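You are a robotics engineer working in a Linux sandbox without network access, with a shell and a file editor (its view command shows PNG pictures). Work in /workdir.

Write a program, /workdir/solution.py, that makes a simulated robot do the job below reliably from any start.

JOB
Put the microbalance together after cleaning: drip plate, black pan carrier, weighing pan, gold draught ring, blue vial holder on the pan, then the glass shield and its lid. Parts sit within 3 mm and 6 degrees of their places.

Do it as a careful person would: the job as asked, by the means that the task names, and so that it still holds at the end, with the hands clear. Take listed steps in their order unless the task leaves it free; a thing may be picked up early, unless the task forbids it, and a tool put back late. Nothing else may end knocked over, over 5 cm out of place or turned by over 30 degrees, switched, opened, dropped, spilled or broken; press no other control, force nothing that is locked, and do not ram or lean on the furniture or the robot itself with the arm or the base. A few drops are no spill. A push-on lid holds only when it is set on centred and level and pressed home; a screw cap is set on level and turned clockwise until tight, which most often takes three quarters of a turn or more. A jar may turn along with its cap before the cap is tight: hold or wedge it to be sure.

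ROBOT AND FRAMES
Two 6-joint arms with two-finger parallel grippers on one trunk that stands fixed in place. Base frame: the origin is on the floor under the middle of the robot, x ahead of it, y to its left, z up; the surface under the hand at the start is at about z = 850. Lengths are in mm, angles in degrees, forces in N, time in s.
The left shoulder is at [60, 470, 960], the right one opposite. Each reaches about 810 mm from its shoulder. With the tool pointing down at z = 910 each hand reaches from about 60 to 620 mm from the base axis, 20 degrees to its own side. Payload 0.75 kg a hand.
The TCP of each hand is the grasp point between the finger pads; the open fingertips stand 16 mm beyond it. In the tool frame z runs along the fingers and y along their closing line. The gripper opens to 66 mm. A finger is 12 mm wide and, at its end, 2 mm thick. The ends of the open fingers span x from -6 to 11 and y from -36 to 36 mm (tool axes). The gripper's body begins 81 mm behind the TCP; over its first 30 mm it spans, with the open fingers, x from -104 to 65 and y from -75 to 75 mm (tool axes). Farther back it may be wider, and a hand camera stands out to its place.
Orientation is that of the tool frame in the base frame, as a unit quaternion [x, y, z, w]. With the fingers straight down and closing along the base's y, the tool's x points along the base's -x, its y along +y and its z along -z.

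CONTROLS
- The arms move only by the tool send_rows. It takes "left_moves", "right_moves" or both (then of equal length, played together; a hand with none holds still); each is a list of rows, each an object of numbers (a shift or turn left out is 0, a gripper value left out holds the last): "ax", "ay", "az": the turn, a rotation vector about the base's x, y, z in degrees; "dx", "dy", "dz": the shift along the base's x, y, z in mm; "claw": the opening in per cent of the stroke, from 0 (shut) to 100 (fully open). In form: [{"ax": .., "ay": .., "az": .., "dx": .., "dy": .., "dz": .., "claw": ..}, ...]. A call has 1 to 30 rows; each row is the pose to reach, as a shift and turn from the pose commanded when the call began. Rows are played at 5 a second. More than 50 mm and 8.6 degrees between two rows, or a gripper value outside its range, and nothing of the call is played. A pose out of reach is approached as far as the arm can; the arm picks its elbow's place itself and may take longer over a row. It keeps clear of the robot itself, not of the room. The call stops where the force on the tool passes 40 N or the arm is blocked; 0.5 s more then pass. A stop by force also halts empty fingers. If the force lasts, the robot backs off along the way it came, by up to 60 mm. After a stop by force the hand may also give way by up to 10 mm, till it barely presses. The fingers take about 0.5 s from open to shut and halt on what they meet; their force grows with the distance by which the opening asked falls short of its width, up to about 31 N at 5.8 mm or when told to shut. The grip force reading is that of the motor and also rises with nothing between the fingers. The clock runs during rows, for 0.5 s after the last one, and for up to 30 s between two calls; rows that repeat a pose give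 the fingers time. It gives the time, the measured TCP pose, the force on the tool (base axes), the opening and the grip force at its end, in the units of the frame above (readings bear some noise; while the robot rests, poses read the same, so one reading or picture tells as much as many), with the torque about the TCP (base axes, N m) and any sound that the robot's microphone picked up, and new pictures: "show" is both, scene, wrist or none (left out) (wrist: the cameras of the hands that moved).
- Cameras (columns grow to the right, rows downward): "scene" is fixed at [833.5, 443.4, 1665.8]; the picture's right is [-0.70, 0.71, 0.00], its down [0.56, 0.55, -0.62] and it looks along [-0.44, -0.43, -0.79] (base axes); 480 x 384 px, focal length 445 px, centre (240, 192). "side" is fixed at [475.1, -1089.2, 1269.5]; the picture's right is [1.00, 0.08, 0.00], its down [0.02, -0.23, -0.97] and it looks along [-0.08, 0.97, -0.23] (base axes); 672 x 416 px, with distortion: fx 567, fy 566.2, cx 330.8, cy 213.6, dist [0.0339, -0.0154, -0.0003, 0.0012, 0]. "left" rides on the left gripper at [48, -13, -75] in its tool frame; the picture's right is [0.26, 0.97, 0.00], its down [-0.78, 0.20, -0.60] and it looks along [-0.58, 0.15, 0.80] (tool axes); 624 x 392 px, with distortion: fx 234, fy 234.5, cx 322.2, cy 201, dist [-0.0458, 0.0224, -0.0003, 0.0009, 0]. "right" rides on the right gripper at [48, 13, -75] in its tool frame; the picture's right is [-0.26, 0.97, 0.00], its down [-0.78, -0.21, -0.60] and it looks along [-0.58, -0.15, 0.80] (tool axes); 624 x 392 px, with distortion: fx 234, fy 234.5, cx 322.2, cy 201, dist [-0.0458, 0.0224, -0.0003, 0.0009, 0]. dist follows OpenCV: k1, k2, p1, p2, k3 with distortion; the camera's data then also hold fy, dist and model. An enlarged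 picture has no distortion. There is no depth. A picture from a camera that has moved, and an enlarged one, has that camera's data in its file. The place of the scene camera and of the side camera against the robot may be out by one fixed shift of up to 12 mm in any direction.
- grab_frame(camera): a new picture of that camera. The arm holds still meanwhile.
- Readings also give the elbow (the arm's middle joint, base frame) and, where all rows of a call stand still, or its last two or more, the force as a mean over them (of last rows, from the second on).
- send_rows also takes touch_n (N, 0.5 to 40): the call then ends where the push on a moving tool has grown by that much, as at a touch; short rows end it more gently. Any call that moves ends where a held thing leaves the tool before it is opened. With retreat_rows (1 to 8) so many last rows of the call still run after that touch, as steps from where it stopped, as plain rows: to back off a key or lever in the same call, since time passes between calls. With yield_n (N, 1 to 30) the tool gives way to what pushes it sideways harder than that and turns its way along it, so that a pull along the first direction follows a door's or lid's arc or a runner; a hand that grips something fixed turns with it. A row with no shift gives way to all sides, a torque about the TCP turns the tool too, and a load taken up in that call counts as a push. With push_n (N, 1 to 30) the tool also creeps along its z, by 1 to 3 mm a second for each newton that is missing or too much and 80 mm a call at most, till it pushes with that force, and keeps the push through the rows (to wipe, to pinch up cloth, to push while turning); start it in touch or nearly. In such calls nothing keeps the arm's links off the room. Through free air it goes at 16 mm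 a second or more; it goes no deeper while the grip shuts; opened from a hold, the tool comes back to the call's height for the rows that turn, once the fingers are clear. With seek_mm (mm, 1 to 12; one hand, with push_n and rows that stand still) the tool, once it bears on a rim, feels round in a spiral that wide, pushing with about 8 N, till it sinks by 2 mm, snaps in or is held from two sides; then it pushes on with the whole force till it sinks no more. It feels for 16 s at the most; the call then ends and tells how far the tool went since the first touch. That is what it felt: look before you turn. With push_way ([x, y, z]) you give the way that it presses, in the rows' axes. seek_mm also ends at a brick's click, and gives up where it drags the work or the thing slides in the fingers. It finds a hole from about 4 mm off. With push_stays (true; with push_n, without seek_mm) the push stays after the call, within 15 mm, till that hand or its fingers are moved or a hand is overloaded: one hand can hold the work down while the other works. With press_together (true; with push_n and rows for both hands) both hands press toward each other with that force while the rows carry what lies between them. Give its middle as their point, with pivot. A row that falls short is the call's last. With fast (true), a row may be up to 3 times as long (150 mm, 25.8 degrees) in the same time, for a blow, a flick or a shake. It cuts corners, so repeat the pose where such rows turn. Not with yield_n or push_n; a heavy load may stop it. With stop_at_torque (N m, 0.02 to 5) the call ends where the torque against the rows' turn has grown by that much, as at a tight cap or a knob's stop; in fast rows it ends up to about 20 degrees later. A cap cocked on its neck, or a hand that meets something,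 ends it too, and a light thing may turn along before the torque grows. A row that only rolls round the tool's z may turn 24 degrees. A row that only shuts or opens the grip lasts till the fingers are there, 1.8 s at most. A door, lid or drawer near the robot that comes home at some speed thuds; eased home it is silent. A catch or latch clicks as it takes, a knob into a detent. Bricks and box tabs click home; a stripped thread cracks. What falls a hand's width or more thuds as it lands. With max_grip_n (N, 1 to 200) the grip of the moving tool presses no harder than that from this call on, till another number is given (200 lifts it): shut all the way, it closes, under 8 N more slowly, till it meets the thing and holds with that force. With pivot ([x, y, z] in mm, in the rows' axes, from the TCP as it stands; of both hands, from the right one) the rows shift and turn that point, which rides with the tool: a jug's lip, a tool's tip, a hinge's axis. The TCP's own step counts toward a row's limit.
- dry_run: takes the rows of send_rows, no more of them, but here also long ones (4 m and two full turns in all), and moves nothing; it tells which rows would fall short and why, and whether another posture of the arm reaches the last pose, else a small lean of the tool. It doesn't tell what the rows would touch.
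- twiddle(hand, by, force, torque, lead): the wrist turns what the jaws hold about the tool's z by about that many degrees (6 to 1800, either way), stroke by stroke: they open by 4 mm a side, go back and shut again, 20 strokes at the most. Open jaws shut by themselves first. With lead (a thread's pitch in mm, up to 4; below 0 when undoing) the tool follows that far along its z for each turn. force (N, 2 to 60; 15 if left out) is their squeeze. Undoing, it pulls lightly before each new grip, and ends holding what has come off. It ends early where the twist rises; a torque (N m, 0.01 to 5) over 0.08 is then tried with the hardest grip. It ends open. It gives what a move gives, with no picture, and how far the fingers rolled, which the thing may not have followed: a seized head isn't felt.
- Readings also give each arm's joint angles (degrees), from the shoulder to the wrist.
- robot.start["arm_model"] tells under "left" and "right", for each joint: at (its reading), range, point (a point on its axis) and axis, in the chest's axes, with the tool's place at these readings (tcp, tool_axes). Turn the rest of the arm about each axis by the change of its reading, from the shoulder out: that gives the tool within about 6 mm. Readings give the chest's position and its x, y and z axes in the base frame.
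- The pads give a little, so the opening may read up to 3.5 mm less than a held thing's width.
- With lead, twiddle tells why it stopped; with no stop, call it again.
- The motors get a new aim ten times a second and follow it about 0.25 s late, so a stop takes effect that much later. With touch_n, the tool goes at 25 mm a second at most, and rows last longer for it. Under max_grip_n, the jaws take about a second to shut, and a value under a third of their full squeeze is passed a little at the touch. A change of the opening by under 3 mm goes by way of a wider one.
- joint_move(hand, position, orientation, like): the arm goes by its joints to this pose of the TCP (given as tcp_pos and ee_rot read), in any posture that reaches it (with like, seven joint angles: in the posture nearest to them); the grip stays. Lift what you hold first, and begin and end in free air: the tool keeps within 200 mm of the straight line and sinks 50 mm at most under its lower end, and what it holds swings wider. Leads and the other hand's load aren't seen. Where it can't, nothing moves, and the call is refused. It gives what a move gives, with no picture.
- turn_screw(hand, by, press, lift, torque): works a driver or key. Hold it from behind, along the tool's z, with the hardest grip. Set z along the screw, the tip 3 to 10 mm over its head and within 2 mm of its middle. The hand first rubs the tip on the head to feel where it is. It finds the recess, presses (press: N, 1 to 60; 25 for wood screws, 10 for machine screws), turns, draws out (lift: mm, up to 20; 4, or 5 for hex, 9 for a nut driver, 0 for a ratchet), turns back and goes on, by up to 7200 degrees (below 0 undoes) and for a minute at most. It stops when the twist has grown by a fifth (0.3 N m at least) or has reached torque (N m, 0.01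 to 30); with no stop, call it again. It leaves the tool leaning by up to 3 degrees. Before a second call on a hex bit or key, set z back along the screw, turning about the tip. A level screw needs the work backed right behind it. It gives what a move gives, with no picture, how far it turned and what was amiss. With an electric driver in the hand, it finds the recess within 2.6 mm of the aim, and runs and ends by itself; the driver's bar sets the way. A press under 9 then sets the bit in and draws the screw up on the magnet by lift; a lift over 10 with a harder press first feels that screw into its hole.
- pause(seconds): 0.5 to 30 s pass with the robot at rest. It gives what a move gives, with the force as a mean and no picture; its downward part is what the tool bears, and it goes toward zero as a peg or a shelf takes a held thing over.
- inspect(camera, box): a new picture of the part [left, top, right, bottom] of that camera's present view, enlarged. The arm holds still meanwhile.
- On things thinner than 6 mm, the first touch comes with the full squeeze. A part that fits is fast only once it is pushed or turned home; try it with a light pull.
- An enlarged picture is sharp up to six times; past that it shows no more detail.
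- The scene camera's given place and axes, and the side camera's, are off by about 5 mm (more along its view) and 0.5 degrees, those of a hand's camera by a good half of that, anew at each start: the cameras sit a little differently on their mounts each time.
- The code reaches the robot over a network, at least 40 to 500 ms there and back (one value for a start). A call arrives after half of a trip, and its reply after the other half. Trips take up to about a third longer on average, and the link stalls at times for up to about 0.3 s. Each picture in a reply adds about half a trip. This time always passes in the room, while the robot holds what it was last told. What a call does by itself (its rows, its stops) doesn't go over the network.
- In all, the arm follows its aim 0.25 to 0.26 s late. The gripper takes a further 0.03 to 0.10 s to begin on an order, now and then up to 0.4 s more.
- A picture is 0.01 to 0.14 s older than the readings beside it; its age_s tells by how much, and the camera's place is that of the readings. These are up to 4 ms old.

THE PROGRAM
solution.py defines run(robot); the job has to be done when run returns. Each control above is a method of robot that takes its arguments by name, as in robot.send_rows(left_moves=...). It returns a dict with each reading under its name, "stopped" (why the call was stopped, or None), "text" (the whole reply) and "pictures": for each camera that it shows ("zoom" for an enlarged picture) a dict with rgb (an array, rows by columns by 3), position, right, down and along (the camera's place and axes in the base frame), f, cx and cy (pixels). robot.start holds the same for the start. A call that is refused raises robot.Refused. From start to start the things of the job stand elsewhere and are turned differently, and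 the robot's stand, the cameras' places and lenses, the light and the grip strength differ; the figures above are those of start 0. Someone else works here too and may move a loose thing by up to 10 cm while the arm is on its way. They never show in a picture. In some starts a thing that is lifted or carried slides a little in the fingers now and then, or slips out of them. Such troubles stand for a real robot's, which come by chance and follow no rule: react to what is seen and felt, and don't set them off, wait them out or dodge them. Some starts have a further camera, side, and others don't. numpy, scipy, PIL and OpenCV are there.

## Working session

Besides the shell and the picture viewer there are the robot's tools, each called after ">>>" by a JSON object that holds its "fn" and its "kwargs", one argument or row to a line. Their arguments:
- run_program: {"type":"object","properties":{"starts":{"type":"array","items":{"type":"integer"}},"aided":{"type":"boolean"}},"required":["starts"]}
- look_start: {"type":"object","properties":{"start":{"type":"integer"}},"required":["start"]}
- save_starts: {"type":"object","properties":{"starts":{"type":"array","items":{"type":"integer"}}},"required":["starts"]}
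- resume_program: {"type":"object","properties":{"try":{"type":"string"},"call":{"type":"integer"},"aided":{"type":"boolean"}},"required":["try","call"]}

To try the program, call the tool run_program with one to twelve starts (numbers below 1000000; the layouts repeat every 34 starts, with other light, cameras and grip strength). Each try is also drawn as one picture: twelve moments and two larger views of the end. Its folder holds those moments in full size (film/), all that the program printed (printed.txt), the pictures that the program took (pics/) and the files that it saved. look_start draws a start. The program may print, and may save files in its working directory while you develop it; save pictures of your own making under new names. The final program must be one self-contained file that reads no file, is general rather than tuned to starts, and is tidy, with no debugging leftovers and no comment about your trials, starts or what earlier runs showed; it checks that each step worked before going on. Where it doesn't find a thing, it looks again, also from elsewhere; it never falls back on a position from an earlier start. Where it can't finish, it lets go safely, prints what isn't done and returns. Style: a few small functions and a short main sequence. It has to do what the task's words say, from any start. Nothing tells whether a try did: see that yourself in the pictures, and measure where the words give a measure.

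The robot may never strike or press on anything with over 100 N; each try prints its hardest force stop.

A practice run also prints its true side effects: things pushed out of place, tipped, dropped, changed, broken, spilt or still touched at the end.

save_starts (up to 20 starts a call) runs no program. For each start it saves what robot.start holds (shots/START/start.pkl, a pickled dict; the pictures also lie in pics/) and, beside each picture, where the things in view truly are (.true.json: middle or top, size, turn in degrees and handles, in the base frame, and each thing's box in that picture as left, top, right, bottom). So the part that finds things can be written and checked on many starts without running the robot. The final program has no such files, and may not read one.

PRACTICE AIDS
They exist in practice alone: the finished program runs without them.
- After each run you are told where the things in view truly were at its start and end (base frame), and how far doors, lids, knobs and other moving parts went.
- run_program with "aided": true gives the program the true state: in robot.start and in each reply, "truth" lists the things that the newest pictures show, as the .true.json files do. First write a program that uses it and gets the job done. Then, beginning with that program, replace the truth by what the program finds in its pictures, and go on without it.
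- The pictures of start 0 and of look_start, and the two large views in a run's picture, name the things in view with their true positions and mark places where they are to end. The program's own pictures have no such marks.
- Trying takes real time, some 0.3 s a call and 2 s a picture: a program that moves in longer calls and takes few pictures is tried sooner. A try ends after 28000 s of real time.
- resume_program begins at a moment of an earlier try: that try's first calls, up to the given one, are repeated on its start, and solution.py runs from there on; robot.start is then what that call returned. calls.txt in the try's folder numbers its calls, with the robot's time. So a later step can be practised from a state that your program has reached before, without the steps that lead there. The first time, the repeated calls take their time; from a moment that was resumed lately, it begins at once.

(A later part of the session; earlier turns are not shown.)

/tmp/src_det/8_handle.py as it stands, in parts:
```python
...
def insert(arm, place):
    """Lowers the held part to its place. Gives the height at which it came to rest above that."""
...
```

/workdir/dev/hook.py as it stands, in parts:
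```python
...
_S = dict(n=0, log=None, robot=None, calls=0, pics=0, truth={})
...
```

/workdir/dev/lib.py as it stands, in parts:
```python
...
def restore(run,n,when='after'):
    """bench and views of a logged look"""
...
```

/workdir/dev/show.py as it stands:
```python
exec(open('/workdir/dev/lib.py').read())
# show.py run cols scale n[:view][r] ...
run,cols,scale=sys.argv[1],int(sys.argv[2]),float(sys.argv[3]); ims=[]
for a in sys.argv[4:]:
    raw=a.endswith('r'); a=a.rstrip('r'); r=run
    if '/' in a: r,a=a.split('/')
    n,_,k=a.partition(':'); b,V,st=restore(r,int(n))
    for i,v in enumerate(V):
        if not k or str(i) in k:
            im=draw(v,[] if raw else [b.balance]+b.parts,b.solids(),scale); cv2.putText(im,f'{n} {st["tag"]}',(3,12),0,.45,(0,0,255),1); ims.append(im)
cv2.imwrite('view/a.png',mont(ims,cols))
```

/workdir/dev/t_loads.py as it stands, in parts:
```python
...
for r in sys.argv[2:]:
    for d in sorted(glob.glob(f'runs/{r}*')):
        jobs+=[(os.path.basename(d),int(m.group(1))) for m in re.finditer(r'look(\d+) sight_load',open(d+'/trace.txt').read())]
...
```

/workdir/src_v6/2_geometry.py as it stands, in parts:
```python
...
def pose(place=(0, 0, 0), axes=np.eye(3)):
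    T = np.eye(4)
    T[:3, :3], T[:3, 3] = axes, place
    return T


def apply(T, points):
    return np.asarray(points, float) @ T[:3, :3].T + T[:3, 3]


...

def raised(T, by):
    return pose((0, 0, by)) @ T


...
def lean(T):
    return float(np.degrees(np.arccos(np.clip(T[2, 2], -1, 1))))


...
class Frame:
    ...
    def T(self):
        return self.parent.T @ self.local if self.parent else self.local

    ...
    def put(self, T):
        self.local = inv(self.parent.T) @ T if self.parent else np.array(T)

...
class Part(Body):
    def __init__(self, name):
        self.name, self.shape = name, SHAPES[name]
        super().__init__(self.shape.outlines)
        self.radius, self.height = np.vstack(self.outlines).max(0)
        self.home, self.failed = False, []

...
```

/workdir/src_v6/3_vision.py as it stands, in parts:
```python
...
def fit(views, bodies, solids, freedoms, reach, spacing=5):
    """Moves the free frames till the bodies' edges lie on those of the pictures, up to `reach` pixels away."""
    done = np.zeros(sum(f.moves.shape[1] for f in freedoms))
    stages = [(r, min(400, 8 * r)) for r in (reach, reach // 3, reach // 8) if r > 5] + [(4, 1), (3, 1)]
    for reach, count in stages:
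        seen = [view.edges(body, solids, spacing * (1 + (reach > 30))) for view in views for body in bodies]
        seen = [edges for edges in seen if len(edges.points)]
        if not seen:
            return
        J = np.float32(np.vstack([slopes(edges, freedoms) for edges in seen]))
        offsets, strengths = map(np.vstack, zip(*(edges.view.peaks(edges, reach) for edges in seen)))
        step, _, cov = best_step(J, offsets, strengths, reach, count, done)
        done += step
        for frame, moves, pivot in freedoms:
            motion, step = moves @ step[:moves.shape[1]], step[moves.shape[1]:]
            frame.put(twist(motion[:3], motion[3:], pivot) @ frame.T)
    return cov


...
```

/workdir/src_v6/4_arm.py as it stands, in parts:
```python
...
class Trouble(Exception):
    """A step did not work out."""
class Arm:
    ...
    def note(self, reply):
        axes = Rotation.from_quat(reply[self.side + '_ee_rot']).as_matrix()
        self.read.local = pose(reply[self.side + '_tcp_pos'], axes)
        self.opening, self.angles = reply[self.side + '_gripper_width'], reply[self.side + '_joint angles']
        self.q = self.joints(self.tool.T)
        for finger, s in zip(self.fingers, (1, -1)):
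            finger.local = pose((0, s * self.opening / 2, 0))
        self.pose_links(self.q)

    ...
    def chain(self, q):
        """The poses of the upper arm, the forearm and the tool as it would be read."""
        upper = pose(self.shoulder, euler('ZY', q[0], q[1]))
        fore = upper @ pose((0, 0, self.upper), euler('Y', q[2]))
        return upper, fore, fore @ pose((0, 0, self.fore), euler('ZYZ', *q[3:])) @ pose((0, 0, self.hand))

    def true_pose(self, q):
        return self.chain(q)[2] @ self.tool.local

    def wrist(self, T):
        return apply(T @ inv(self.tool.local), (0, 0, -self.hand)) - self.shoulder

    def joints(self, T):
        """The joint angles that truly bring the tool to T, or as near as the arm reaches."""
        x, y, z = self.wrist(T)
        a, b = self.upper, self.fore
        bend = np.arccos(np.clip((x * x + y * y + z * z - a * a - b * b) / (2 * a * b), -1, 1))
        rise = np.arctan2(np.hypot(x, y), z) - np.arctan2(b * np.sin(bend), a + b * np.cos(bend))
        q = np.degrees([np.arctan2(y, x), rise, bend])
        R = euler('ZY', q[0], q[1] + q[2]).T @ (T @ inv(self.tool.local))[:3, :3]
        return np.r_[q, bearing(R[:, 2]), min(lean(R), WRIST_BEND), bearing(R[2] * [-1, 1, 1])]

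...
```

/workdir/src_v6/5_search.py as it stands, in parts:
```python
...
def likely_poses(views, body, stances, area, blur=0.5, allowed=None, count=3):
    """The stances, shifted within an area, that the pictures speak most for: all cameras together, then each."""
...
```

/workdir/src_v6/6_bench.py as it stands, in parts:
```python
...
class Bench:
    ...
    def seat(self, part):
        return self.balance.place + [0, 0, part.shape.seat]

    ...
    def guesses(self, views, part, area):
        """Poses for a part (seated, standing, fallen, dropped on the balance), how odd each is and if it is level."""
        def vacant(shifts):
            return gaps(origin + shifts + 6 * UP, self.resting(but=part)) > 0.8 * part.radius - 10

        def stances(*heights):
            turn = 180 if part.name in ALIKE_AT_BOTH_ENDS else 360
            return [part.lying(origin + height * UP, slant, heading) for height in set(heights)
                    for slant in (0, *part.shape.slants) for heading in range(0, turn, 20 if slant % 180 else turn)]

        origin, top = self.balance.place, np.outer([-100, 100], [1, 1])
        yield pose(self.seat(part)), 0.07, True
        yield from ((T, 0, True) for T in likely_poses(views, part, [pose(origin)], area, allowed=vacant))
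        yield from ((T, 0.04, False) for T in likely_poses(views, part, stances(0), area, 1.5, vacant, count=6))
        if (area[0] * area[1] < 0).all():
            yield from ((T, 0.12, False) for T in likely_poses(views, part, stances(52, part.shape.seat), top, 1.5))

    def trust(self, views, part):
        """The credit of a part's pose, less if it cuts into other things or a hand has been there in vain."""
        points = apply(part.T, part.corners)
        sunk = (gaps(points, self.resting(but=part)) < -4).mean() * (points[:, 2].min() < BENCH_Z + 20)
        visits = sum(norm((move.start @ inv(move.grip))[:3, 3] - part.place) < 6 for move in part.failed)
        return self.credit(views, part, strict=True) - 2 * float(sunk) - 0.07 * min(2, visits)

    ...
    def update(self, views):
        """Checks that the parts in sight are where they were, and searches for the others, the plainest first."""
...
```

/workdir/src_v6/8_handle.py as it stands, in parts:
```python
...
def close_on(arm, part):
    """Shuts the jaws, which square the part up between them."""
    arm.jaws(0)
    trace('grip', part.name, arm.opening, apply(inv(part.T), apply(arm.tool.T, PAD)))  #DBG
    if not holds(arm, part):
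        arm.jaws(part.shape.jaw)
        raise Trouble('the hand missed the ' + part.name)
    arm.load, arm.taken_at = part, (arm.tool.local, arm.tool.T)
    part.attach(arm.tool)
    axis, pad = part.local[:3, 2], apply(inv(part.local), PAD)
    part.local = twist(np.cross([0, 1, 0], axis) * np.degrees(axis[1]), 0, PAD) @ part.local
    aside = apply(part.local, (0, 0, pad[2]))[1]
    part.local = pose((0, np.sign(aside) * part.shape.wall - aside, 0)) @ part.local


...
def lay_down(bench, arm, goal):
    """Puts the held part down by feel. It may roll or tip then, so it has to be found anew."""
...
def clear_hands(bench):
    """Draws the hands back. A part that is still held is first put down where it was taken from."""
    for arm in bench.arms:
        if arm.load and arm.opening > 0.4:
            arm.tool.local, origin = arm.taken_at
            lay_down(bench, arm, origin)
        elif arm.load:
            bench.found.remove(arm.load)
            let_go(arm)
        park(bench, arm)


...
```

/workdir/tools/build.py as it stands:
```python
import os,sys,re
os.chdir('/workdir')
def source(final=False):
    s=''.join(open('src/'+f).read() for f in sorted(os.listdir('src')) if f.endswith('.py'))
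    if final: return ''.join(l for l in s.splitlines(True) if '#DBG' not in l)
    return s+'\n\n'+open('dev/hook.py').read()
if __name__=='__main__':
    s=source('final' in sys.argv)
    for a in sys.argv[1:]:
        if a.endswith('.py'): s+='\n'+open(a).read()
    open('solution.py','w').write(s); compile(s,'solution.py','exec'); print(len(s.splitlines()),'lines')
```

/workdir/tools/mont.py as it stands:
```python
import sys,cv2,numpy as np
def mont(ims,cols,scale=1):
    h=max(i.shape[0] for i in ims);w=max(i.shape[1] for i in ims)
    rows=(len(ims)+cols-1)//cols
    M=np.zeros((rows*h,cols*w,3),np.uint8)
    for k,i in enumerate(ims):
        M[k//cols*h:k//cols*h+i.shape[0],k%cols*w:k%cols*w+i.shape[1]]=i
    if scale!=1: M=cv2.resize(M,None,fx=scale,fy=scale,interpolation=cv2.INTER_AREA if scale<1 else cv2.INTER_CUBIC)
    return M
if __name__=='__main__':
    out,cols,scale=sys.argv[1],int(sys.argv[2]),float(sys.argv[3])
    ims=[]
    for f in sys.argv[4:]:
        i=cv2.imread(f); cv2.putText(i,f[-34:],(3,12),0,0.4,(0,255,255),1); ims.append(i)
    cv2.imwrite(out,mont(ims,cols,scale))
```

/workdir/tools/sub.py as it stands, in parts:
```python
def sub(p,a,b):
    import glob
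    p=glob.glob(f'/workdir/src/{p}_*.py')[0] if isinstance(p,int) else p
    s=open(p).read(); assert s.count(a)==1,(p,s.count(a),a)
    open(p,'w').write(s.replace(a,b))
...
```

```bash
cd /workdir && cat tools/sub.py && python - <<'EOF'
import sys; sys.path.insert(0,'/workdir/tools')
from sub import *
sub(2,'''def raised(T, by):''','''def offset(T, a, b, point=(0, 0, -100)):
    """T, shifted and turned along the base's axes by as much as pose b is from pose a."""
    axes = b[:3, :3] @ a[:3, :3].T @ T[:3, :3]
    return pose(apply(T + b - a, point) - axes @ point, axes)


def raised(T, by):''')
sub(2,"self.home, self.failed = False, []","self.home, self.handled, self.failed = False, False, []")
sub(4,'''        axes = Rotation.from_quat(reply[self.side + '_ee_rot']).as_matrix()
        self.read.local = pose(reply[self.side + '_tcp_pos'], axes)
''','''        """Takes in new readings. The tool's true pose is taken to be as far off them as when it was last seen."""
        read = pose(reply[self.side + '_tcp_pos'], Rotation.from_quat(reply[self.side + '_ee_rot']).as_matrix())
        true = offset(read, self.read.T, self.tool.T)
        self.read.put(read)
        self.tool.put(true)
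''')
sub(4,'''        return self.chain(q)[2] @ self.tool.local

    def wrist(self, T):
        return apply(T @ inv(self.tool.local), (0, 0, -self.hand)) - self.shoulder
''','''        return offset(self.chain(q)[2], self.read.T, self.tool.T)

    def reading(self, T):
        return offset(T, self.tool.T, self.read.T)

    def wrist(self, T):
        return apply(self.reading(T), (0, 0, -self.hand)) - self.shoulder
''')
sub(4,"(T @ inv(self.tool.local))[:3, :3]","self.reading(T)[:3, :3]")
sub(8,"arm.load, arm.taken_at = part, (arm.tool.local, arm.tool.T)","arm.load, arm.taken_at, part.handled = part, (arm.read.T, arm.tool.T), True")
sub(8,'''            arm.tool.local, origin = arm.taken_at
            lay_down(bench, arm, origin)
''','''            arm.tool.put(offset(arm.read.T, *arm.taken_at))
            lay_down(bench, arm, arm.taken_at[1])
''')
sub(6,'''        origin, top = self.balance.place, np.outer([-100, 100], [1, 1])
        yield pose(self.seat(part)), 0.07, True
        yield from ((T, 0, True) for T in likely_poses(views, part, [pose(origin)], area, allowed=vacant))
        yield from ((T, 0.04, False) for T in likely_poses(views, part, stances(0), area, 1.5, vacant, count=6))
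        if (area[0] * area[1] < 0).all():
''','''        origin, top, odd = self.balance.place, np.outer([-100, 100], [1, 1]), 0.04 if part.handled else 0.12
        if part.handled:
            yield pose(self.seat(part)), 0.07, True
        yield from ((T, 0, True) for T in likely_poses(views, part, [pose(origin)], area, allowed=vacant))
        yield from ((T, odd, False) for T in likely_poses(views, part, stances(0), area, 1.5, vacant, count=6))
        if part.handled and (area[0] * area[1] < 0).all():
''')
sub(6,'''        if not seen:
            raise Trouble('the %s is not where it was' % part.name)
''','''        if not seen:
            arm.sighted = False
            raise Trouble('the %s is not where it was' % part.name)
''')
EOF
grep -n "tool.local" src/*; cat dev/t_flow.py | head -60; cat dev/t_search.py; cat dev/x_topple.py dev/x_noside.py
```

```text
def sub(p,a,b):
    import glob
    p=glob.glob(f'/workdir/src/{p}_*.py')[0] if isinstance(p,int) else p
    s=open(p).read(); assert s.count(a)==1,(p,s.count(a),a)
    open(p,'w').write(s.replace(a,b))
def between(p,a,b,new):
    """replaces from the start of a up to (not including) b; b=None: to the end"""
    import glob
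    p=glob.glob(f'/workdir/src/{p}_*.py')[0]
    s=open(p).read(); assert s.count(a)==1,(p,s.count(a),a); i=s.index(a); j=s.index(b,i+1) if b else len(s)
    open(p,'w').write(s[:i]+new+s[j:])
exec(open('/workdir/dev/lib.py').read())
# the whole sequence with an ideal arm and no pictures
import traceback
V='-v' in sys.argv
_S['log']=sys.stdout if V else open(os.devnull,'w')
class Fake:
    Refused=KeyError
    def __init__(s,st):
        s.start=st; s.cmd={k:pose(st[k+'_tcp_pos'],Rotation.from_quat(st[k+'_ee_rot']).as_matrix()) for k in('left','right')}; s.w={'left':66,'right':66}; s.rows=0; s.calls=0; s.worst=99
    def rep(s):
        r={'stopped':None,'text':''}
        for k,T in s.cmd.items(): r.update({k+'_tcp_pos':T[:3,3],k+'_ee_rot':Rotation.from_matrix(T[:3,:3]).as_quat(),k+'_gripper_width':s.w[k],k+'_joint angles':[0]*7})
        return r
    def joint_move(s,**k): return s.rep()
    def send_rows(s,**kw):
        s.calls+=1
        for k in('left','right'):
            rows=kw.get(k+'_moves')
            if not rows: continue
            s.rows+=len(rows); assert len(rows)<=30
            T0=s.cmd[k]; P=T0
            for r in rows:
                g=lambda n:r.get(n,0)
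                T=twist([g('ax'),g('ay'),g('az')],np.array([g('dx'),g('dy'),g('dz')]),T0[:3,3])@T0
                assert norm((T-P)[:3,3])<50 and norm(turn_between(P,T))<8.6,(norm((T-P)[:3,3]),norm(turn_between(P,T)))
                P=T
                if 'claw' in r:
                    s.w[k]=r['claw']*.66
                    if r['claw']==0: s.w[k]=[p for p in s.b.parts if not p.home][0].shape.width-1
            s.cmd[k]=P
        return s.rep()
Arm.led=lambda self,q,sense:q
def sp(self,arm,part,d): arm.sighted=True
def ch(self,arm,part): part.home=True
Bench.sight_part=sp; Bench.sight_hand=lambda s,a:sp(s,a,0,0); Bench.sight_load=lambda *a:None; Bench.check_home=ch
def survey(b):
    for p in b.parts:
        if p not in b.found: b.found.append(p); p.put(p.lying(np.r_[p.middle[:2],850],{"pan carrier":56}.get(p.name,p.shape.slants[0]),bearing(p.T[:3,2])))
_B0=Bench; _tr=travel
def travel(b,a,g):
    t=time.process_time(); _tr(b,a,g); F.tt=max(getattr(F,'tt',0),time.process_time()-t)
_trace=trace
def trace(*a):
    if a[0]=='plan': out.append(f"{a[2] and a[2][0].upper()}{a[10]}{'_' if a[7] else ''}({a[4]:.0f})")
    if a[0]=='travel' and a[4]<20: out.append(f'[room {a[4]:.0f}]')
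    if a[0]=='TROUBLE': out.append('!!'+str(a[1]))
    _trace(*a)
for s in [int(a) for a in sys.argv[1:] if a.isdigit()] or range(34):
    F=Fake(start_of(s)); out=[]; t0=time.time()
    def Bench(robot):
        b=_B0(robot); t=truth_of(s); F.b=b
        b.balance.put(pose(np.r_[t['microbalance']['centre'][:2], BENCH_Z] + [28, 0, 0]))
        for p in b.parts: p.put(pose(np.r_[t[p.name]['centre'][:2], BENCH_Z]))
        if '-t' in sys.argv:
            R=np.random.default_rng(s)
            for p in b.parts:
                if p.shape.slants: p.put(p.lying(p.place,R.choice(p.shape.slants),R.uniform(0,360))); out.append(f'{lean(p.T):.0f}')
        b.found=[b.balance]+b.parts; return b
    import io,contextlib
    try:
exec(open('/workdir/dev/lib.py').read())
cv2.setNumThreads(1)
# searches anew for every fallen part in logged surveys: t_search.py part/of cams(1|2) [patch.py]
import io,re
k,of=map(int,sys.argv[1].split('/')); cams=int(sys.argv[2]); jobs=[]
for a in sys.argv[3:]:
    if a.endswith('.py'): exec(open(a).read())
if not os.path.exists('/tmp/fallen.pkl'):
    seen=set()
    for d in sorted(glob.glob('runs/01[2-7]_start*')):
        for m in re.finditer(r'look(\d+) update',open(d+'/trace.txt').read()):
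            st=pickle.load(open(f'{d}/look{int(m.group(1)):03d}.pkl','rb'))
            for nm,t in st['truth'].items():
                key=(d,nm,tuple(np.round(np.array(t['centre'])/15)))
                if nm in SHAPES and t.get('tilt',0)>35 and key not in seen: seen.add(key); jobs.append((os.path.basename(d),int(m.group(1)),nm))
    pickle.dump(jobs,open('/tmp/fallen.pkl','wb'))
jobs=pickle.load(open('/tmp/fallen.pkl','rb')); ok=0
for run,n,nm in jobs[k::of]:
    b,V,st=restore(run,n); _S['log']=io.StringIO()
    if cams==1: V=[v for v in V if v.camera.name=='scene']; b.cameras=b.cameras[:1]
    p=[p for p in b.parts if p.name==nm][0]; p.failed=[]
    tb=st['truth']['microbalance']['centre']; true=st['truth'][nm]['centre']-np.array([tb[0]+28,tb[1],850])+b.balance.place
    if p in b.found: b.found.remove(p)
    t=time.process_time(); b.find_part(V,p); sc=[float(l.split()[-1]) for l in _S['log'].getvalue().splitlines()]
    good=p in b.found and norm(p.middle-true)<10; ok+=good
    print(run,n,nm,'OK' if good else 'WRONG' if p in b.found else 'NONE','%.1f'%norm(p.middle-true),'lean',round(lean(p.T)),st['truth'][nm]['tilt'],'best',max(sc),'at',int(np.argmax(sc)),'of',len(sc),'%.0fs'%(time.process_time()-t),flush=True)
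print(ok,'of',len(jobs[k::of]))
# practice only: lays some parts on their sides, forgets them, then runs the program
_main, _Bench = _run, Bench
def _run(robot):
    global Bench
    bench = _Bench(robot); clear_hands(bench); survey(bench)
    R = np.random.default_rng(int(sum(t['yaw'] for t in _S['truth'].values() if 'yaw' in t)) % 1000)
    for part, slant in [(bench.parts[i], s) for i, s in ((5, 90), ((1, 125), (4, 100))[R.integers(2)])]:
        try:
            h = R.uniform(0, 360)
            moves = [best_move(bench, part, part.T, [part.lying(spot, slant, a) for a in h + np.arange(0, 360, 30)])
                     for spot in [part.place] + free_spots(bench, part, 3)]
            move = min(moves, key=lambda m: m.cost)
            trace('plan', part.name, move.arm.side, 'cost', round(move.cost, 1), 'to', *brief(move.end @ inv(move.grip)), 'tilt', round(180 - lean(move.grip)), 'from', *brief(part.T))
            if move.cost > 140: continue
            T = part.T
            pick(bench, part, move); lay_down(bench, move.arm, move.end); clear_hands(bench)
            part.put(T); survey(bench)
        except Trouble as e:
            trace('TROUBLE setup', e); clear_hands(bench); survey(bench)
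    trace('SETUP DONE')
    Bench = lambda robot: bench
    _main(robot)
# practice only: as if there were no side camera
_main = _run
def _run(robot):
    robot.start = dict(robot.start, pictures={k: v for k, v in robot.start['pictures'].items() if k != 'side'})
    _main(robot)
```

```bash
cd /workdir && sed -i 's/p.failed=\[\]/p.failed=[]; p.handled=True/' dev/t_search.py && cat > dev/t_first.py <<'EOF'
exec(open('/workdir/dev/lib.py').read())
cv2.setNumThreads(1)
# repeats the first survey: t_first.py k/of cams runs...
import io
shown=lambda *a:None
k,of=map(int,sys.argv[1].split('/')); cams=int(sys.argv[2])
for d in sorted(sum((glob.glob(f'runs/{r}*') for r in sys.argv[3:]),[]))[k::of]:
    run=os.path.basename(d); b,V,st=restore(run,1); _S['log']=io.StringIO()
    if cams==1: V=[v for v in V if v.camera.name=='scene']; b.cameras=b.cameras[:1]
    b.found=[b.balance]
    for p in b.parts: p.put(np.eye(4)); p.handled=False; p.failed=[]
    t=time.process_time(); b.update(V); tb=st['truth']['microbalance']['centre']; out=''
    for p in b.parts:
        true=st['truth'][p.name]['centre']-np.array([tb[0]+28,tb[1],850])+b.balance.place
        out+=f' {p.name.split()[-1]}:'+(f'{norm(p.middle-true):.0f}/{b.trust(V,p):.2f}'+(f'/L{lean(p.T):.0f}' if lean(p.T)>.5 else '') if p in b.found else 'NONE')
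    print(run,out,'%.0fs'%(time.process_time()-t),flush=True)
EOF
export OMP_NUM_THREADS=1; (python dev/t_first.py 0/2 1 019 018 > /tmp/a.txt 2>&1 & python dev/t_first.py 1/2 1 019 018 > /tmp/b.txt 2>&1; wait); cat /tmp/a.txt /tmp/b.txt; python dev/t_flow.py 1 15 17 26
```

```text
018_start101  plate:1/0.58 carrier:1/0.67 pan:1/0.48 ring:1/0.56 holder:1/0.53 shield:1/0.60 lid:1/0.45 25s
018_start107  plate:1/0.66 carrier:1/0.78 pan:2/0.62 ring:1/0.63 holder:2/0.66 shield:1/0.57 lid:2/0.74 10s
018_start113  plate:1/0.62 carrier:1/0.67 pan:1/0.49 ring:1/0.50 holder:0/0.65 shield:1/0.69 lid:1/0.57 31s
018_start119  plate:0/0.57 carrier:1/0.67 pan:1/0.51 ring:1/0.59 holder:1/0.57 shield:1/0.63 lid:1/0.59 12s
018_start125  plate:1/0.35 carrier:2/0.41 pan:2/0.55 ring:3/0.62 holder:1/0.66 shield:1/0.76 lid:1/0.67 22s
018_start131  plate:0/0.61 carrier:0/0.72 pan:1/0.66 ring:0/0.62 holder:1/0.60 shield:0/0.64 lid:1/0.39 16s
019_start137  plate:2/0.65 carrier:2/0.73 pan:1/0.64 ring:1/0.60 holder:2/0.69 shield:2/0.70 lid:2/0.38 15s
019_start143  plate:1/0.65 carrier:1/0.73 pan:1/0.63 ring:2/0.64 holder:2/0.66 shield:2/0.67 lid:2/0.49 14s
019_start149  plate:2/0.61 carrier:3/0.70 pan:3/0.55 ring:1/0.55 holder:3/0.62 shield:3/0.61 lid:2/0.42 17s
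019_start155  plate:1/0.62 carrier:1/0.68 pan:1/0.53 ring:1/0.61 holder:1/0.65 shield:1/0.74 lid:NONE 14s
019_start46  plate:1/0.53 carrier:2/0.67 pan:1/0.47 ring:3/0.66 holder:3/0.60 shield:1/0.56 lid:1/0.48 24s
018_start104  plate:1/0.64 carrier:2/0.73 pan:2/0.66 ring:1/0.62 holder:2/0.70 shield:1/0.74 lid:1/0.61 12s
018_start110  plate:0/0.61 carrier:0/0.77 pan:1/0.62 ring:0/0.59 holder:0/0.66 shield:1/0.66 lid:1/0.58 11s
018_start116  plate:1/0.61 carrier:1/0.70 pan:1/0.67 ring:1/0.66 holder:1/0.58 shield:1/0.55 lid:1/0.54 11s
018_start122  plate:0/0.48 carrier:0/0.72 pan:1/0.60 ring:1/0.54 holder:1/0.58 shield:0/0.62 lid:1/0.69 15s
018_start128  plate:2/0.61 carrier:0/0.77 pan:1/0.63 ring:2/0.59 holder:1/0.63 shield:1/0.64 lid:1/0.74 10s
018_start134  plate:1/0.65 carrier:0/0.61 pan:1/0.56 ring:0/0.61 holder:1/0.57 shield:1/0.55 lid:1/0.50 12s
019_start140  plate:1/0.60 carrier:1/0.77 pan:1/0.42 ring:1/0.62 holder:2/0.65 shield:0/0.68 lid:1/0.73 18s
019_start146  plate:2/0.61 carrier:0/0.67 pan:2/0.59 ring:2/0.64 holder:2/0.63 shield:2/0.70 lid:1/0.57 13s
019_start152  plate:1/0.65 carrier:1/0.76 pan:1/0.51 ring:0/0.69 holder:1/0.61 shield:0/0.64 lid:1/0.43 15s
019_start44  plate:2/0.63 carrier:1/0.67 pan:2/0.58 ring:2/0.65 holder:2/0.61 shield:3/0.57 lid:1/0.58 10s
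019_start63  plate:2/0.62 carrier:2/0.77 pan:2/0.56 ring:2/0.56 holder:2/0.62 shield:2/0.72 lid:3/0.72 10s
 1 L40(5) L10(2) L20(0) L20(5) L20(0) L20(0) L20(0) [room 16] | rows 1203 calls 157 19s travel 0.8s
15 R40(5) L50(10) R45(8) R45(7) R45(7) L55(14) L55(13) | rows 1472 calls 168 20s travel 1.0s
17 R40(22) L30(2) L30(1) R20(16) L30(1) L35(2) L35(3) L40(5) L40(5) | rows 1563 calls 199 27s travel 0.7s
26 L35(2) L30(2) L30(2) L40(4) R45(8) L35(3) L35(3) | rows 1282 calls 160 19s travel 0.7s
```

```bash
cd /workdir && python tools/build.py dev/x_noside.py && cp -r src src_v7
```

```text
1288 lines
```

>>> {"fn": "run_program", "kwargs": {
  "starts": [152,149,137,140,155,158],
  "aided": true
}}

```text
start 152: the program ran to its end; ended at 706 s after 330 calls; force stops 0; side effects: none; picture: runs/020_start152/film.png
truly, at the start (base frame, mm): drip plate middle [560.0, -28.0, 857.0], turned 48.0 degrees; pan carrier middle [418.0, 236.0, 862.0], turned -100.0 degrees; weighing pan middle [398.0, 112.0, 857.0], turned -3.0 degrees; draught ring middle [444.0, -19.0, 873.0], turned -173.0 degrees; vial holder middle [316.0, -62.0, 870.0], turned 28.0 degrees; glass shield middle [394.0, 368.0, 900.0], turned 97.0 degrees; shield lid middle [538.0, 313.0, 866.0], turned 36.0 degrees; microbalance middle [555.0, 140.0, 893.0], turned -90.0 degrees; cell light button middle [658.0, -60.0, 1140.0], slid to -0.0 (shut 0.0, open 2.0)
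truly, at the end (base frame, mm): drip plate middle [583.0, 140.0, 909.0], turned 64.0 degrees; pan carrier middle [583.0, 140.0, 930.0], turned -129.0 degrees; weighing pan middle [583.0, 139.0, 944.0], turned 44.0 degrees; draught ring middle [583.0, 140.0, 928.0], turned 46.0 degrees; vial holder middle [583.0, 140.0, 965.0], turned 58.0 degrees; glass shield middle [584.0, 140.0, 952.0], turned 88.0 degrees; shield lid middle [584.0, 139.0, 1011.0], turned 8.0 degrees; top drawer middle [519.0, -325.0, 736.0], slid to 0.0 (shut 0.0, open 475.0)
truly, parts that move: cell light button slides from 0 (shut) to 2 (open) mm: -0 at the start, -0 to -0 on the way, -0 at the end; top drawer slides from 0 (shut) to 475 (open) mm: 0 at the start, 0 to 0 on the way, 0 at the end; scale power key slides from 0 (shut) to 2 (open) mm: -0 at the start, -0 to -0 on the way, -0 at the end; tare key slides from 0 (shut) to 2 (open) mm: -0 at the start, -0 to -0 on the way, -0 at the end; second drawer slides from 0 (shut) to 475 (open) mm: 0 at the start, 0 to 0 on the way, 0 at the end
stopped in row 21 (left hand): the held thing left the tool; the commanded pose is now the measured one
The balance is put together.
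calls 330 pics 123 real 932 cpu 106

start 149: the program ran to its end; ended at 670 s after 292 calls; force stops 0; side effects: none; picture: runs/020_start149/film.png
truly, at the start (base frame, mm): drip plate middle [515.0, -154.0, 857.0], turned 18.0 degrees; pan carrier middle [399.0, -177.0, 862.0], turned -92.0 degrees; weighing pan middle [258.0, -150.0, 857.0], turned 101.0 degrees; draught ring middle [408.0, -87.0, 873.0], turned -73.0 degrees; vial holder middle [263.0, 199.0, 870.0], turned -68.0 degrees; glass shield middle [273.0, 2.0, 900.0], turned 73.0 degrees; shield lid middle [437.0, 235.0, 866.0], turned -143.0 degrees; microbalance middle [455.0, 40.0, 893.0], turned -90.0 degrees
truly, at the end (base frame, mm): drip plate middle [483.0, 40.0, 909.0], turned 19.0 degrees; pan carrier middle [483.0, 40.0, 930.0], turned -45.0 degrees; weighing pan middle [484.0, 40.0, 944.0], turned 100.0 degrees; draught ring middle [483.0, 40.0, 928.0], turned -41.0 degrees; vial holder middle [483.0, 40.0, 965.0], turned -36.0 degrees; glass shield middle [483.0, 39.0, 952.0], turned 87.0 degrees; shield lid middle [483.0, 39.0, 1011.0], turned 170.0 degrees; top drawer middle [419.0, -425.0, 736.0], slid to 0.0 (shut 0.0, open 475.0); vortex mixer key middle [659.0, -535.0, 876.0], slid to -0.0 (shut 0.0, open 2.0)
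truly, parts that move: top drawer slides from 0 (shut) to 475 (open) mm: 0 at the start, 0 to 0 on the way, 0 at the end; cell light button slides from 0 (shut) to 2 (open) mm: -0 at the start, -0 to -0 on the way, -0 at the end; tare key slides from 0 (shut) to 2 (open) mm: -0 at the start, -0 to -0 on the way, -0 at the end; scale power key slides from 0 (shut) to 2 (open) mm: -0 at the start, -0 to -0 on the way, -0 at the end; second drawer slides from 0 (shut) to 475 (open) mm: 0 at the start, 0 to 0 on the way, 0 at the end; vortex mixer key slides from 0 (shut) to 2 (open) mm: -0 at the start, -0 to -0 on the way, -0 at the end
The balance is put together.
calls 292 pics 105 real 900 cpu 101

start 137: the program ran to its end; ended at 451 s after 230 calls; force stops 0; side effects: none; picture: runs/020_start137/film.png
truly, at the start (base frame, mm): drip plate middle [435.0, -129.0, 857.0], turned 79.0 degrees; pan carrier middle [255.0, 350.0, 862.0], turned -29.0 degrees; weighing pan middle [376.0, -14.0, 857.0], turned -69.0 degrees; draught ring middle [481.0, 17.0, 873.0], turned 167.0 degrees; vial holder middle [296.0, 41.0, 870.0], turned -16.0 degrees; glass shield middle [287.0, 248.0, 900.0], turned 78.0 degrees; shield lid middle [509.0, 317.0, 866.0], turned 106.0 degrees; cell light button middle [558.0, -60.0, 1140.0], slid to -0.0 (shut 0.0, open 2.0); microbalance middle [455.0, 140.0, 893.0], turned -90.0 degrees; top drawer middle [419.0, -325.0, 736.0], slid to 0.0 (shut 0.0, open 475.0)
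truly, at the end (base frame, mm): drip plate middle [484.0, 140.0, 909.0], turned 137.0 degrees; pan carrier middle [483.0, 140.0, 930.0], turned -39.0 degrees; weighing pan middle [490.0, 141.0, 947.0], turned -51.0 degrees; draught ring middle [491.0, 141.0, 931.0], turned 65.0 degrees; vial holder middle [296.0, 41.0, 870.0], turned -16.0 degrees; glass shield middle [287.0, 248.0, 900.0], turned 78.0 degrees; shield lid middle [509.0, 317.0, 866.0], turned 106.0 degrees; vortex mixer key middle [659.0, -435.0, 876.0], slid to -0.0 (shut 0.0, open 2.0); microbalance middle [455.0, 140.0, 893.0], turned -90.0 degrees
truly, parts that move: cell light button slides from 0 (shut) to 2 (open) mm: -0 at the start, -0 to -0 on the way, -0 at the end; top drawer slides from 0 (shut) to 475 (open) mm: 0 at the start, 0 to 0 on the way, 0 at the end; vortex cup slides from 0 (shut) to 3 (open) mm: -0 at the start, -0 to -0 on the way, -0 at the end; second drawer slides from 0 (shut) to 475 (open) mm: 0 at the start, 0 to 0 on the way, 0 at the end; tare key slides from 0 (shut) to 2 (open) mm: -0 at the start, -0 to -0 on the way, -0 at the end; scale power key slides from 0 (shut) to 2 (open) mm: -0 at the start, -0 to -0 on the way, -0 at the end; vortex mixer key slides from 0 (shut) to 2 (open) mm: -0 at the start, -0 to -0 on the way, -0 at the end
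the draught ring does not sit right
no hand can get at the weighing pan
no hand can get at the pan carrier
no hand can get at the pan carrier
no hand can get at the pan carrier
no hand can get at the pan carrier
no hand can get at the pan carrier
no hand can get at the pan carrier
no hand can get at the pan carrier
no hand can get at the pan carrier
no hand can get at the pan carrier
no hand can get at the pan carrier
no hand can get at the pan carrier
no hand can get at the pan carrier
no hand can get at the pan carrier
Not in place: pan carrier, weighing pan, draught ring, vial holder, glass shield, shield lid
calls 230 pics 118 real 746 cpu 178

start 140: the program ran to its end; ended at 489 s after 292 calls; force stops 0; side effects: none; picture: runs/020_start140/film.png
truly, at the start (base frame, mm): drip plate middle [554.0, -104.0, 857.0], turned -87.0 degrees; pan carrier middle [367.0, 40.0, 862.0], turned 137.0 degrees; weighing pan middle [287.0, 195.0, 857.0], turned -133.0 degrees; draught ring middle [367.0, -78.0, 873.0], turned -16.0 degrees; vial holder middle [329.0, -157.0, 870.0], turned 149.0 degrees; glass shield middle [395.0, 200.0, 900.0], turned -175.0 degrees; shield lid middle [540.0, 304.0, 866.0], turned -152.0 degrees; microbalance middle [505.0, 40.0, 893.0], turned -90.0 degrees; cell light button middle [608.0, -160.0, 1140.0], slid to -0.0 (shut 0.0, open 2.0)
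truly, at the end (base frame, mm): drip plate middle [533.0, 40.0, 909.0], turned -58.0 degrees; pan carrier middle [533.0, 40.0, 930.0], turned 121.0 degrees; weighing pan middle [533.0, 40.0, 944.0], turned -165.0 degrees; draught ring middle [533.0, 40.0, 928.0], turned -1.0 degrees; vial holder middle [533.0, 39.0, 965.0], turned 162.0 degrees; glass shield middle [534.0, 40.0, 952.0], turned 166.0 degrees; shield lid middle [534.0, 40.0, 1011.0], turned 147.0 degrees; top drawer middle [469.0, -425.0, 736.0], slid to 0.0 (shut 0.0, open 475.0); cell light button middle [608.0, -160.0, 1140.0], slid to -0.0 (shut 0.0, open 2.0)
truly, parts that move: cell light button slides from 0 (shut) to 2 (open) mm: -0 at the start, -0 to -0 on the way, -0 at the end; top drawer slides from 0 (shut) to 475 (open) mm: 0 at the start, 0 to 0 on the way, 0 at the end; tare key slides from 0 (shut) to 2 (open) mm: -0 at the start, -0 to -0 on the way, -0 at the end; scale power key slides from 0 (shut) to 2 (open) mm: -0 at the start, -0 to -0 on the way, -0 at the end; second drawer slides from 0 (shut) to 475 (open) mm: 0 at the start, 0 to 0 on the way, 0 at the end
The balance is put together.
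calls 292 pics 105 real 705 cpu 78

start 155: the program ran to its end; ended at 710 s after 318 calls; force stops 0; side effects: none; picture: runs/020_start155/film.png
truly, at the start (base frame, mm): drip plate middle [542.0, -30.0, 857.0], turned 97.0 degrees; pan carrier middle [487.0, 314.0, 862.0], turned -65.0 degrees; weighing pan middle [287.0, 214.0, 857.0], turned -145.0 degrees; draught ring middle [331.0, 33.0, 873.0], turned -62.0 degrees; vial holder middle [369.0, 158.0, 870.0], turned 43.0 degrees; glass shield middle [360.0, 356.0, 900.0], turned -123.0 degrees; shield lid middle [514.0, 446.0, 866.0], turned 124.0 degrees; microbalance middle [505.0, 190.0, 893.0], turned -90.0 degrees
truly, at the end (base frame, mm): drip plate middle [533.0, 190.0, 909.0], turned 125.0 degrees; pan carrier middle [533.0, 190.0, 930.0], turned -35.0 degrees; weighing pan middle [533.0, 190.0, 944.0], turned -100.0 degrees; draught ring middle [533.0, 190.0, 928.0], turned -31.0 degrees; vial holder middle [532.0, 189.0, 965.0], turned 59.0 degrees; glass shield middle [533.0, 190.0, 952.0], turned -123.0 degrees; shield lid middle [533.0, 191.0, 1011.0], turned 95.0 degrees; microbalance middle [505.0, 190.0, 893.0], turned -90.0 degrees; top drawer middle [469.0, -275.0, 736.0], slid to 0.0 (shut 0.0, open 475.0)
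truly, parts that move: top drawer slides from 0 (shut) to 475 (open) mm: 0 at the start, 0 to 0 on the way, 0 at the end; cell light button slides from 0 (shut) to 2 (open) mm: -0 at the start, -0 to -0 on the way, -0 at the end; tare key slides from 0 (shut) to 2 (open) mm: -0 at the start, -0 to -0 on the way, -0 at the end; scale power key slides from 0 (shut) to 2 (open) mm: -0 at the start, -0 to -0 on the way, -0 at the end; second drawer slides from 0 (shut) to 475 (open) mm: 0 at the start, 0 to 0 on the way, 0 at the end; vortex mixer key slides from 0 (shut) to 2 (open) mm: -0 at the start, -0 to -0 on the way, -0 at the end
the draught ring is not where it was
The balance is put together.
calls 318 pics 118 real 1039 cpu 236

start 158: the program ran to its end; ended at 585 s after 318 calls; force stops 0; side effects: none; picture: runs/020_start158/film.png
truly, at the start (base frame, mm): drip plate middle [561.0, -159.0, 857.0], turned -16.0 degrees; pan carrier middle [303.0, -58.0, 862.0], turned 10.0 degrees; weighing pan middle [345.0, 136.0, 857.0], turned 146.0 degrees; draught ring middle [277.0, -200.0, 873.0], turned 138.0 degrees; vial holder middle [370.0, -138.0, 870.0], turned 73.0 degrees; glass shield middle [405.0, 258.0, 900.0], turned 29.0 degrees; shield lid middle [552.0, 149.0, 866.0], turned -93.0 degrees; microbalance middle [505.0, -10.0, 893.0], turned -90.0 degrees; cell light button middle [608.0, -210.0, 1140.0], slid to -0.0 (shut 0.0, open 2.0)
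truly, at the end (base frame, mm): drip plate middle [533.0, -10.0, 909.0], turned 13.0 degrees; pan carrier middle [533.0, -10.0, 930.0], turned 26.0 degrees; weighing pan middle [533.0, -10.0, 944.0], turned 131.0 degrees; draught ring middle [532.0, -10.0, 928.0], turned 170.0 degrees; vial holder middle [534.0, -11.0, 965.0], turned 104.0 degrees; glass shield middle [533.0, -11.0, 952.0], turned -32.0 degrees; shield lid middle [533.0, -11.0, 1011.0], turned -141.0 degrees; top drawer middle [469.0, -475.0, 736.0], slid to 0.0 (shut 0.0, open 475.0); cell light button middle [608.0, -210.0, 1140.0], slid to -0.0 (shut 0.0, open 2.0)
truly, parts that move: cell light button slides from 0 (shut) to 2 (open) mm: -0 at the start, -0 to -0 on the way, -0 at the end; top drawer slides from 0 (shut) to 475 (open) mm: 0 at the start, 0 to 0 on the way, 0 at the end; tare key slides from 0 (shut) to 2 (open) mm: -0 at the start, -0 to -0 on the way, -0 at the end; scale power key slides from 0 (shut) to 2 (open) mm: -0 at the start, -0 to -0 on the way, -0 at the end; second drawer slides from 0 (shut) to 475 (open) mm: 0 at the start, 0 to 0 on the way, 0 at the end
stopped in row 8 (right hand): the held thing left the tool; the commanded pose is now the measured one
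the glass shield slipped out
The balance is put together.
calls 318 pics 117 real 825 cpu 119
```

```bash
cd /workdir && export OMP_NUM_THREADS=1; python dev/digest.py 020 137 | cut -c1-700 | head -8; grep -n "plan draught" -A70 runs/020_start137/trace.txt | grep -v guess | cut -c1-250 | head -90
```

```text
== 020_start137

[9] plate L40 c5 sight_hand2.47 P3.57 s1 P4.62 s4 G2.0 L5.64(-8.7,-1.0,98 l3 t42) s5 L6.64(-1.2,2.8,68 l1 t42) s6 L7.67(0.3,-0.7,52 l0 t42) R8.67 => True [ 0.2 -0.7 0. ] 0.0
[50] carrier L10 c1 P10.77 s1 P11.79 s4 G37.0 L12.62(3.6,1.3,116 l0 t10) s2 L13.58(-1.0,0.5,92 l1 t10) s8 L14.60(0.0,-0.0,68 l0 t11) R15.64 => True [ 0.2 -0.2 0. ] 0.4
[88] pan L20 c0 P17.58 s1 P18.58 s4 G48.4 L19.56(-1.4,-0.5,117 l0 t20) s5 L20.56(0.4,1.2,98 l2 t20) s7 L21.55(-0.2,-0.6,87 l0 t20) R22.61 => True [ 0.1 -0.6 0.4] 0.3
[129] ring L50 c14 P24.70 s1 P25.72 s5 G61.6 L26.74(6.7,-0.5,135 l3 t50 ERR4.6) s6 L27.72(2.4,-1.5,96 l1 t50 ERR4.4) s10 L28.72(0.6,-0.7,56 l3 t49 ERR3.8) R29.73x2 => False [ 2.5 -2.4 -0.3] 6.6 <<169 TROUBLE the draught ring does not sit right>> <<174 found weighing pan True [486.4 133.9 947.7] 168 -175 TRUE [[490.0, 141.0, 947.0], 13]>> <<174 TROUBLE no hand can get at the weighing pan>> <<178 TROUBLE no hand can get at the pan carrier>> <<182 TROUBLE no hand can get at the pan carrier>> <<186 TROUBLE no hand can get at the pan carrier>> <<190 TROUBLE no hand can get at the pan carrier>> <<194 TROUBLE no hand can get at the pan carrier>> <<198 TROUBLE no hand can get at the pan carrier>> <<
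291:[129] plan draught ring left cost 13.5 to [482.  138.  904.5] 0 -60 tilt 50 from [480.5  14.6 850. ] 0 5 [-61.9  65.6  38.7  53.7  72.2 -90.1] [-25.7  32.4  86.6 -56.1  41.5  88.6]
292-[130] travel left 0 0 26
293-[131]       joints [ 0  1  1  1 -1 -1] [-0.28, -0.22, -0.32, 0.1, 0.06, 0.0]
294-[131]     left [-1.5 -2.7  4.5]
296-[132] look24 sight_part ring:0.70 bias [8.2 1.5 2.8] [ 1.   3.  -1.2]
297-[132]   shift [ 6.5 -1.7 -2. ] 3.0
298-[133]       joints [ 1  0  1  1 -1 -1] [0.16, 0.0, 0.11, 0.26, -0.2, 0.04]
299-[133]     left [1.9 1.  0. ]
301-[134] look25 sight_part ring:0.72 bias [8.2 2.3 2.9] [ 0.7  2.9 -1.1]
302-[134]   shift [ 1.8  0.5 -3.8] 0.5
303-[135]       joints [ 1  0  1  1 -1 -1] [-0.01, 0.18, 0.02, -0.06, -0.19, -0.14]
304-[135]     left [-0.1 -0.6 -2.2]
305-[135]   shift [-0.1 -0.6 -9. ] 0.9
306-[136]       joints [ 0  0  1  1 -1 -1] [-0.02, 0.2, -0.07, -0.15, 0.34, 0.08]
307-[136]     left [-0.7  0.9 -2.1]
308-[136]   shift [-0.7  0.9 -9. ] 2.2
309-[137]       joints [ 0  1 -1 -1  1  1] [-0.03, -0.24, -0.32, 0.06, 0.43, 0.21]
310-[137]     left [0.2 0.2 4.6]
311-[137]   shift [ 0.2  0.2 -8.3] 0.3
312-[138]       joints [ 0  0  1  1 -1 -1] [-0.04, 0.14, 0.46, 0.22, -0.46, -0.38]
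313-[138]     left [-0.3 -0.3 -3.6]
314-[138]   shift [-0.3 -0.3 -5.9] 1.1
315-[139]       joints [-1  0  1  1 -1 -1] [0.04, -0.02, -0.08, 0.18, -0.07, -0.1]
316-[139]     left [ 0.9 -0.2  1.1]
317-[140] grip draught ring 61.6 [-0.9 -0.1 27.3]
318-[141]       joints [ 0 -1 -1 -1  1  1] [0.09, -0.13, 0.15, -0.27, -0.0, 0.03]
319-[141] travel left 140 0 25.9
320-[143]       joints [ 0  1  1 -1 -1  1] [-0.1, -0.31, 0.16, -0.71, -0.42, 0.28]
321-[143]     left [-0.  -1.5  3.5]
323-[145] look26 sight_load ring:0.73,0.73 balance:0.13,0.74 bias [-3.1  1.5 -2.3] [ 0.7 -3.  -0.6] part [  6.7  -0.5 135.1] lean 3.2 pad [-0.5 -0.1 27.1] tilt 50.3 roll -1.2 TRUE [  9.3   4.1 139. ] 3
324-[145]   shift [ -6.7   0.5 -22.1] 3.2
325-[146]       joints [ 1  1  1 -1  0  1] [-0.09, -0.0, -0.56, 0.14, 0.31, -0.38]
326-[146]     left [ 0.5 -1.6  3.3]
327-[146]   shift [ 0.5 -1.6  3.3] 0.2
328-[147]       joints [-1  0 -1  1  1 -1] [0.14, -0.04, -0.05, -0.46, 0.11, 0.36]
329-[147]     left [ 0.5 -0.1  1.5]
330-[147]   shift [  0.5  -0.1 -12. ] 0.4
331-[148]       joints [ 1  0  1 -1 -1  1] [-0.04, 0.22, 0.0, 0.0, 0.04, -0.11]
332-[148]     left [-0.5 -0.3 -2. ]
333-[148]   shift [ -0.5  -0.3 -12. ] 2.3
334-[149]       joints [-1  1 -1  1  1 -1] [0.03, 0.47, 0.33, 0.55, 0.28, 0.15]
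335-[149]     left [-2.5  2.  -7.7]
336-[149]   shift [ -2.5   2.  -12. ] 1.1
337-[150]       joints [ 1  0  1 -1 -1  1] [-0.2, 0.74, 0.48, 1.17, -0.61, 0.47]
338-[150]     left [ -1.    2.6 -12.1]
339-[150]   shift [ -1.    2.6 -12. ] 3.0
340-[151]       joints [-1  1 -1  1  1 -1] [-0.02, 0.74, 0.3, 1.0, 0.05, 0.01]
341-[151]     left [ -1.8   2.7 -10.7]
343-[153] look27 sight_load ring:0.62,0.80 balance:0.23,0.75 bias [-2.2  2.6 -2.3] [ 0.9 -2.9 -0.7] part [ 2.4 -1.5 95.6] lean 1.2 pad [-0.3 -0.1 26.7] tilt 50.5 roll -0.7 TRUE [  4.9   2.5 100. ] 1
344-[153]   shift [ -2.4   1.5 -30.6] 1.2
345-[154]       joints [-1  1  1 -1 -1  1] [0.34, -0.49, -0.39, -0.7, -0.04, -0.36]
346-[154]     left [ 4.3 -0.   8.2]
347-[154]   shift [ 4.3 -0.   8.2] 1.4
348-[155]       joints [ 1 -1 -1 -1  0 -1] [0.23, -0.2, -0.52, -0.0, 0.28, -0.5]
349-[155]     left [2.8 0.1 5.1]
350-[155]   shift [2.8 0.1 5.1] 0.6
351-[156]       joints [ 1  0 -1  1  1 -1] [0.11, 0.02, -0.19, -0.23, -0.01, -0.58]
352-[156]     left [ 1.4 -0.1  1.5]
353-[156]   shift [ 1.4 -0.1  1.5] 0.9
354-[157]       joints [ 1  0 -1 -1  0 -1] [0.06, 0.04, 0.17, -0.28, -0.25, 0.37]
355-[157]     left [ 0.6  0.5 -0.9]
356-[157]   shift [ 0.6  0.5 -0.9] 0.7
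357-[158]       joints [ 1  0  1 -1 -1  1] [0.01, 0.03, -0.07, -0.03, -0.26, 0.21]
358-[158]     left [1.5 0.  0.3]
359-[158]   shift [1.5 0.  0.3] 0.8
360-[159]       joints [ 0  0  0 -1 -1  1] [0.1, -0.08, 0.01, 0.32, 0.11, -0.16]
361-[159]     left [0.1 1.3 0.1]
```

```bash
cd /workdir && export OMP_NUM_THREADS=1 && python dev/show.py 020_start137 2 1 26 27 28
```

```text
(no output)
```

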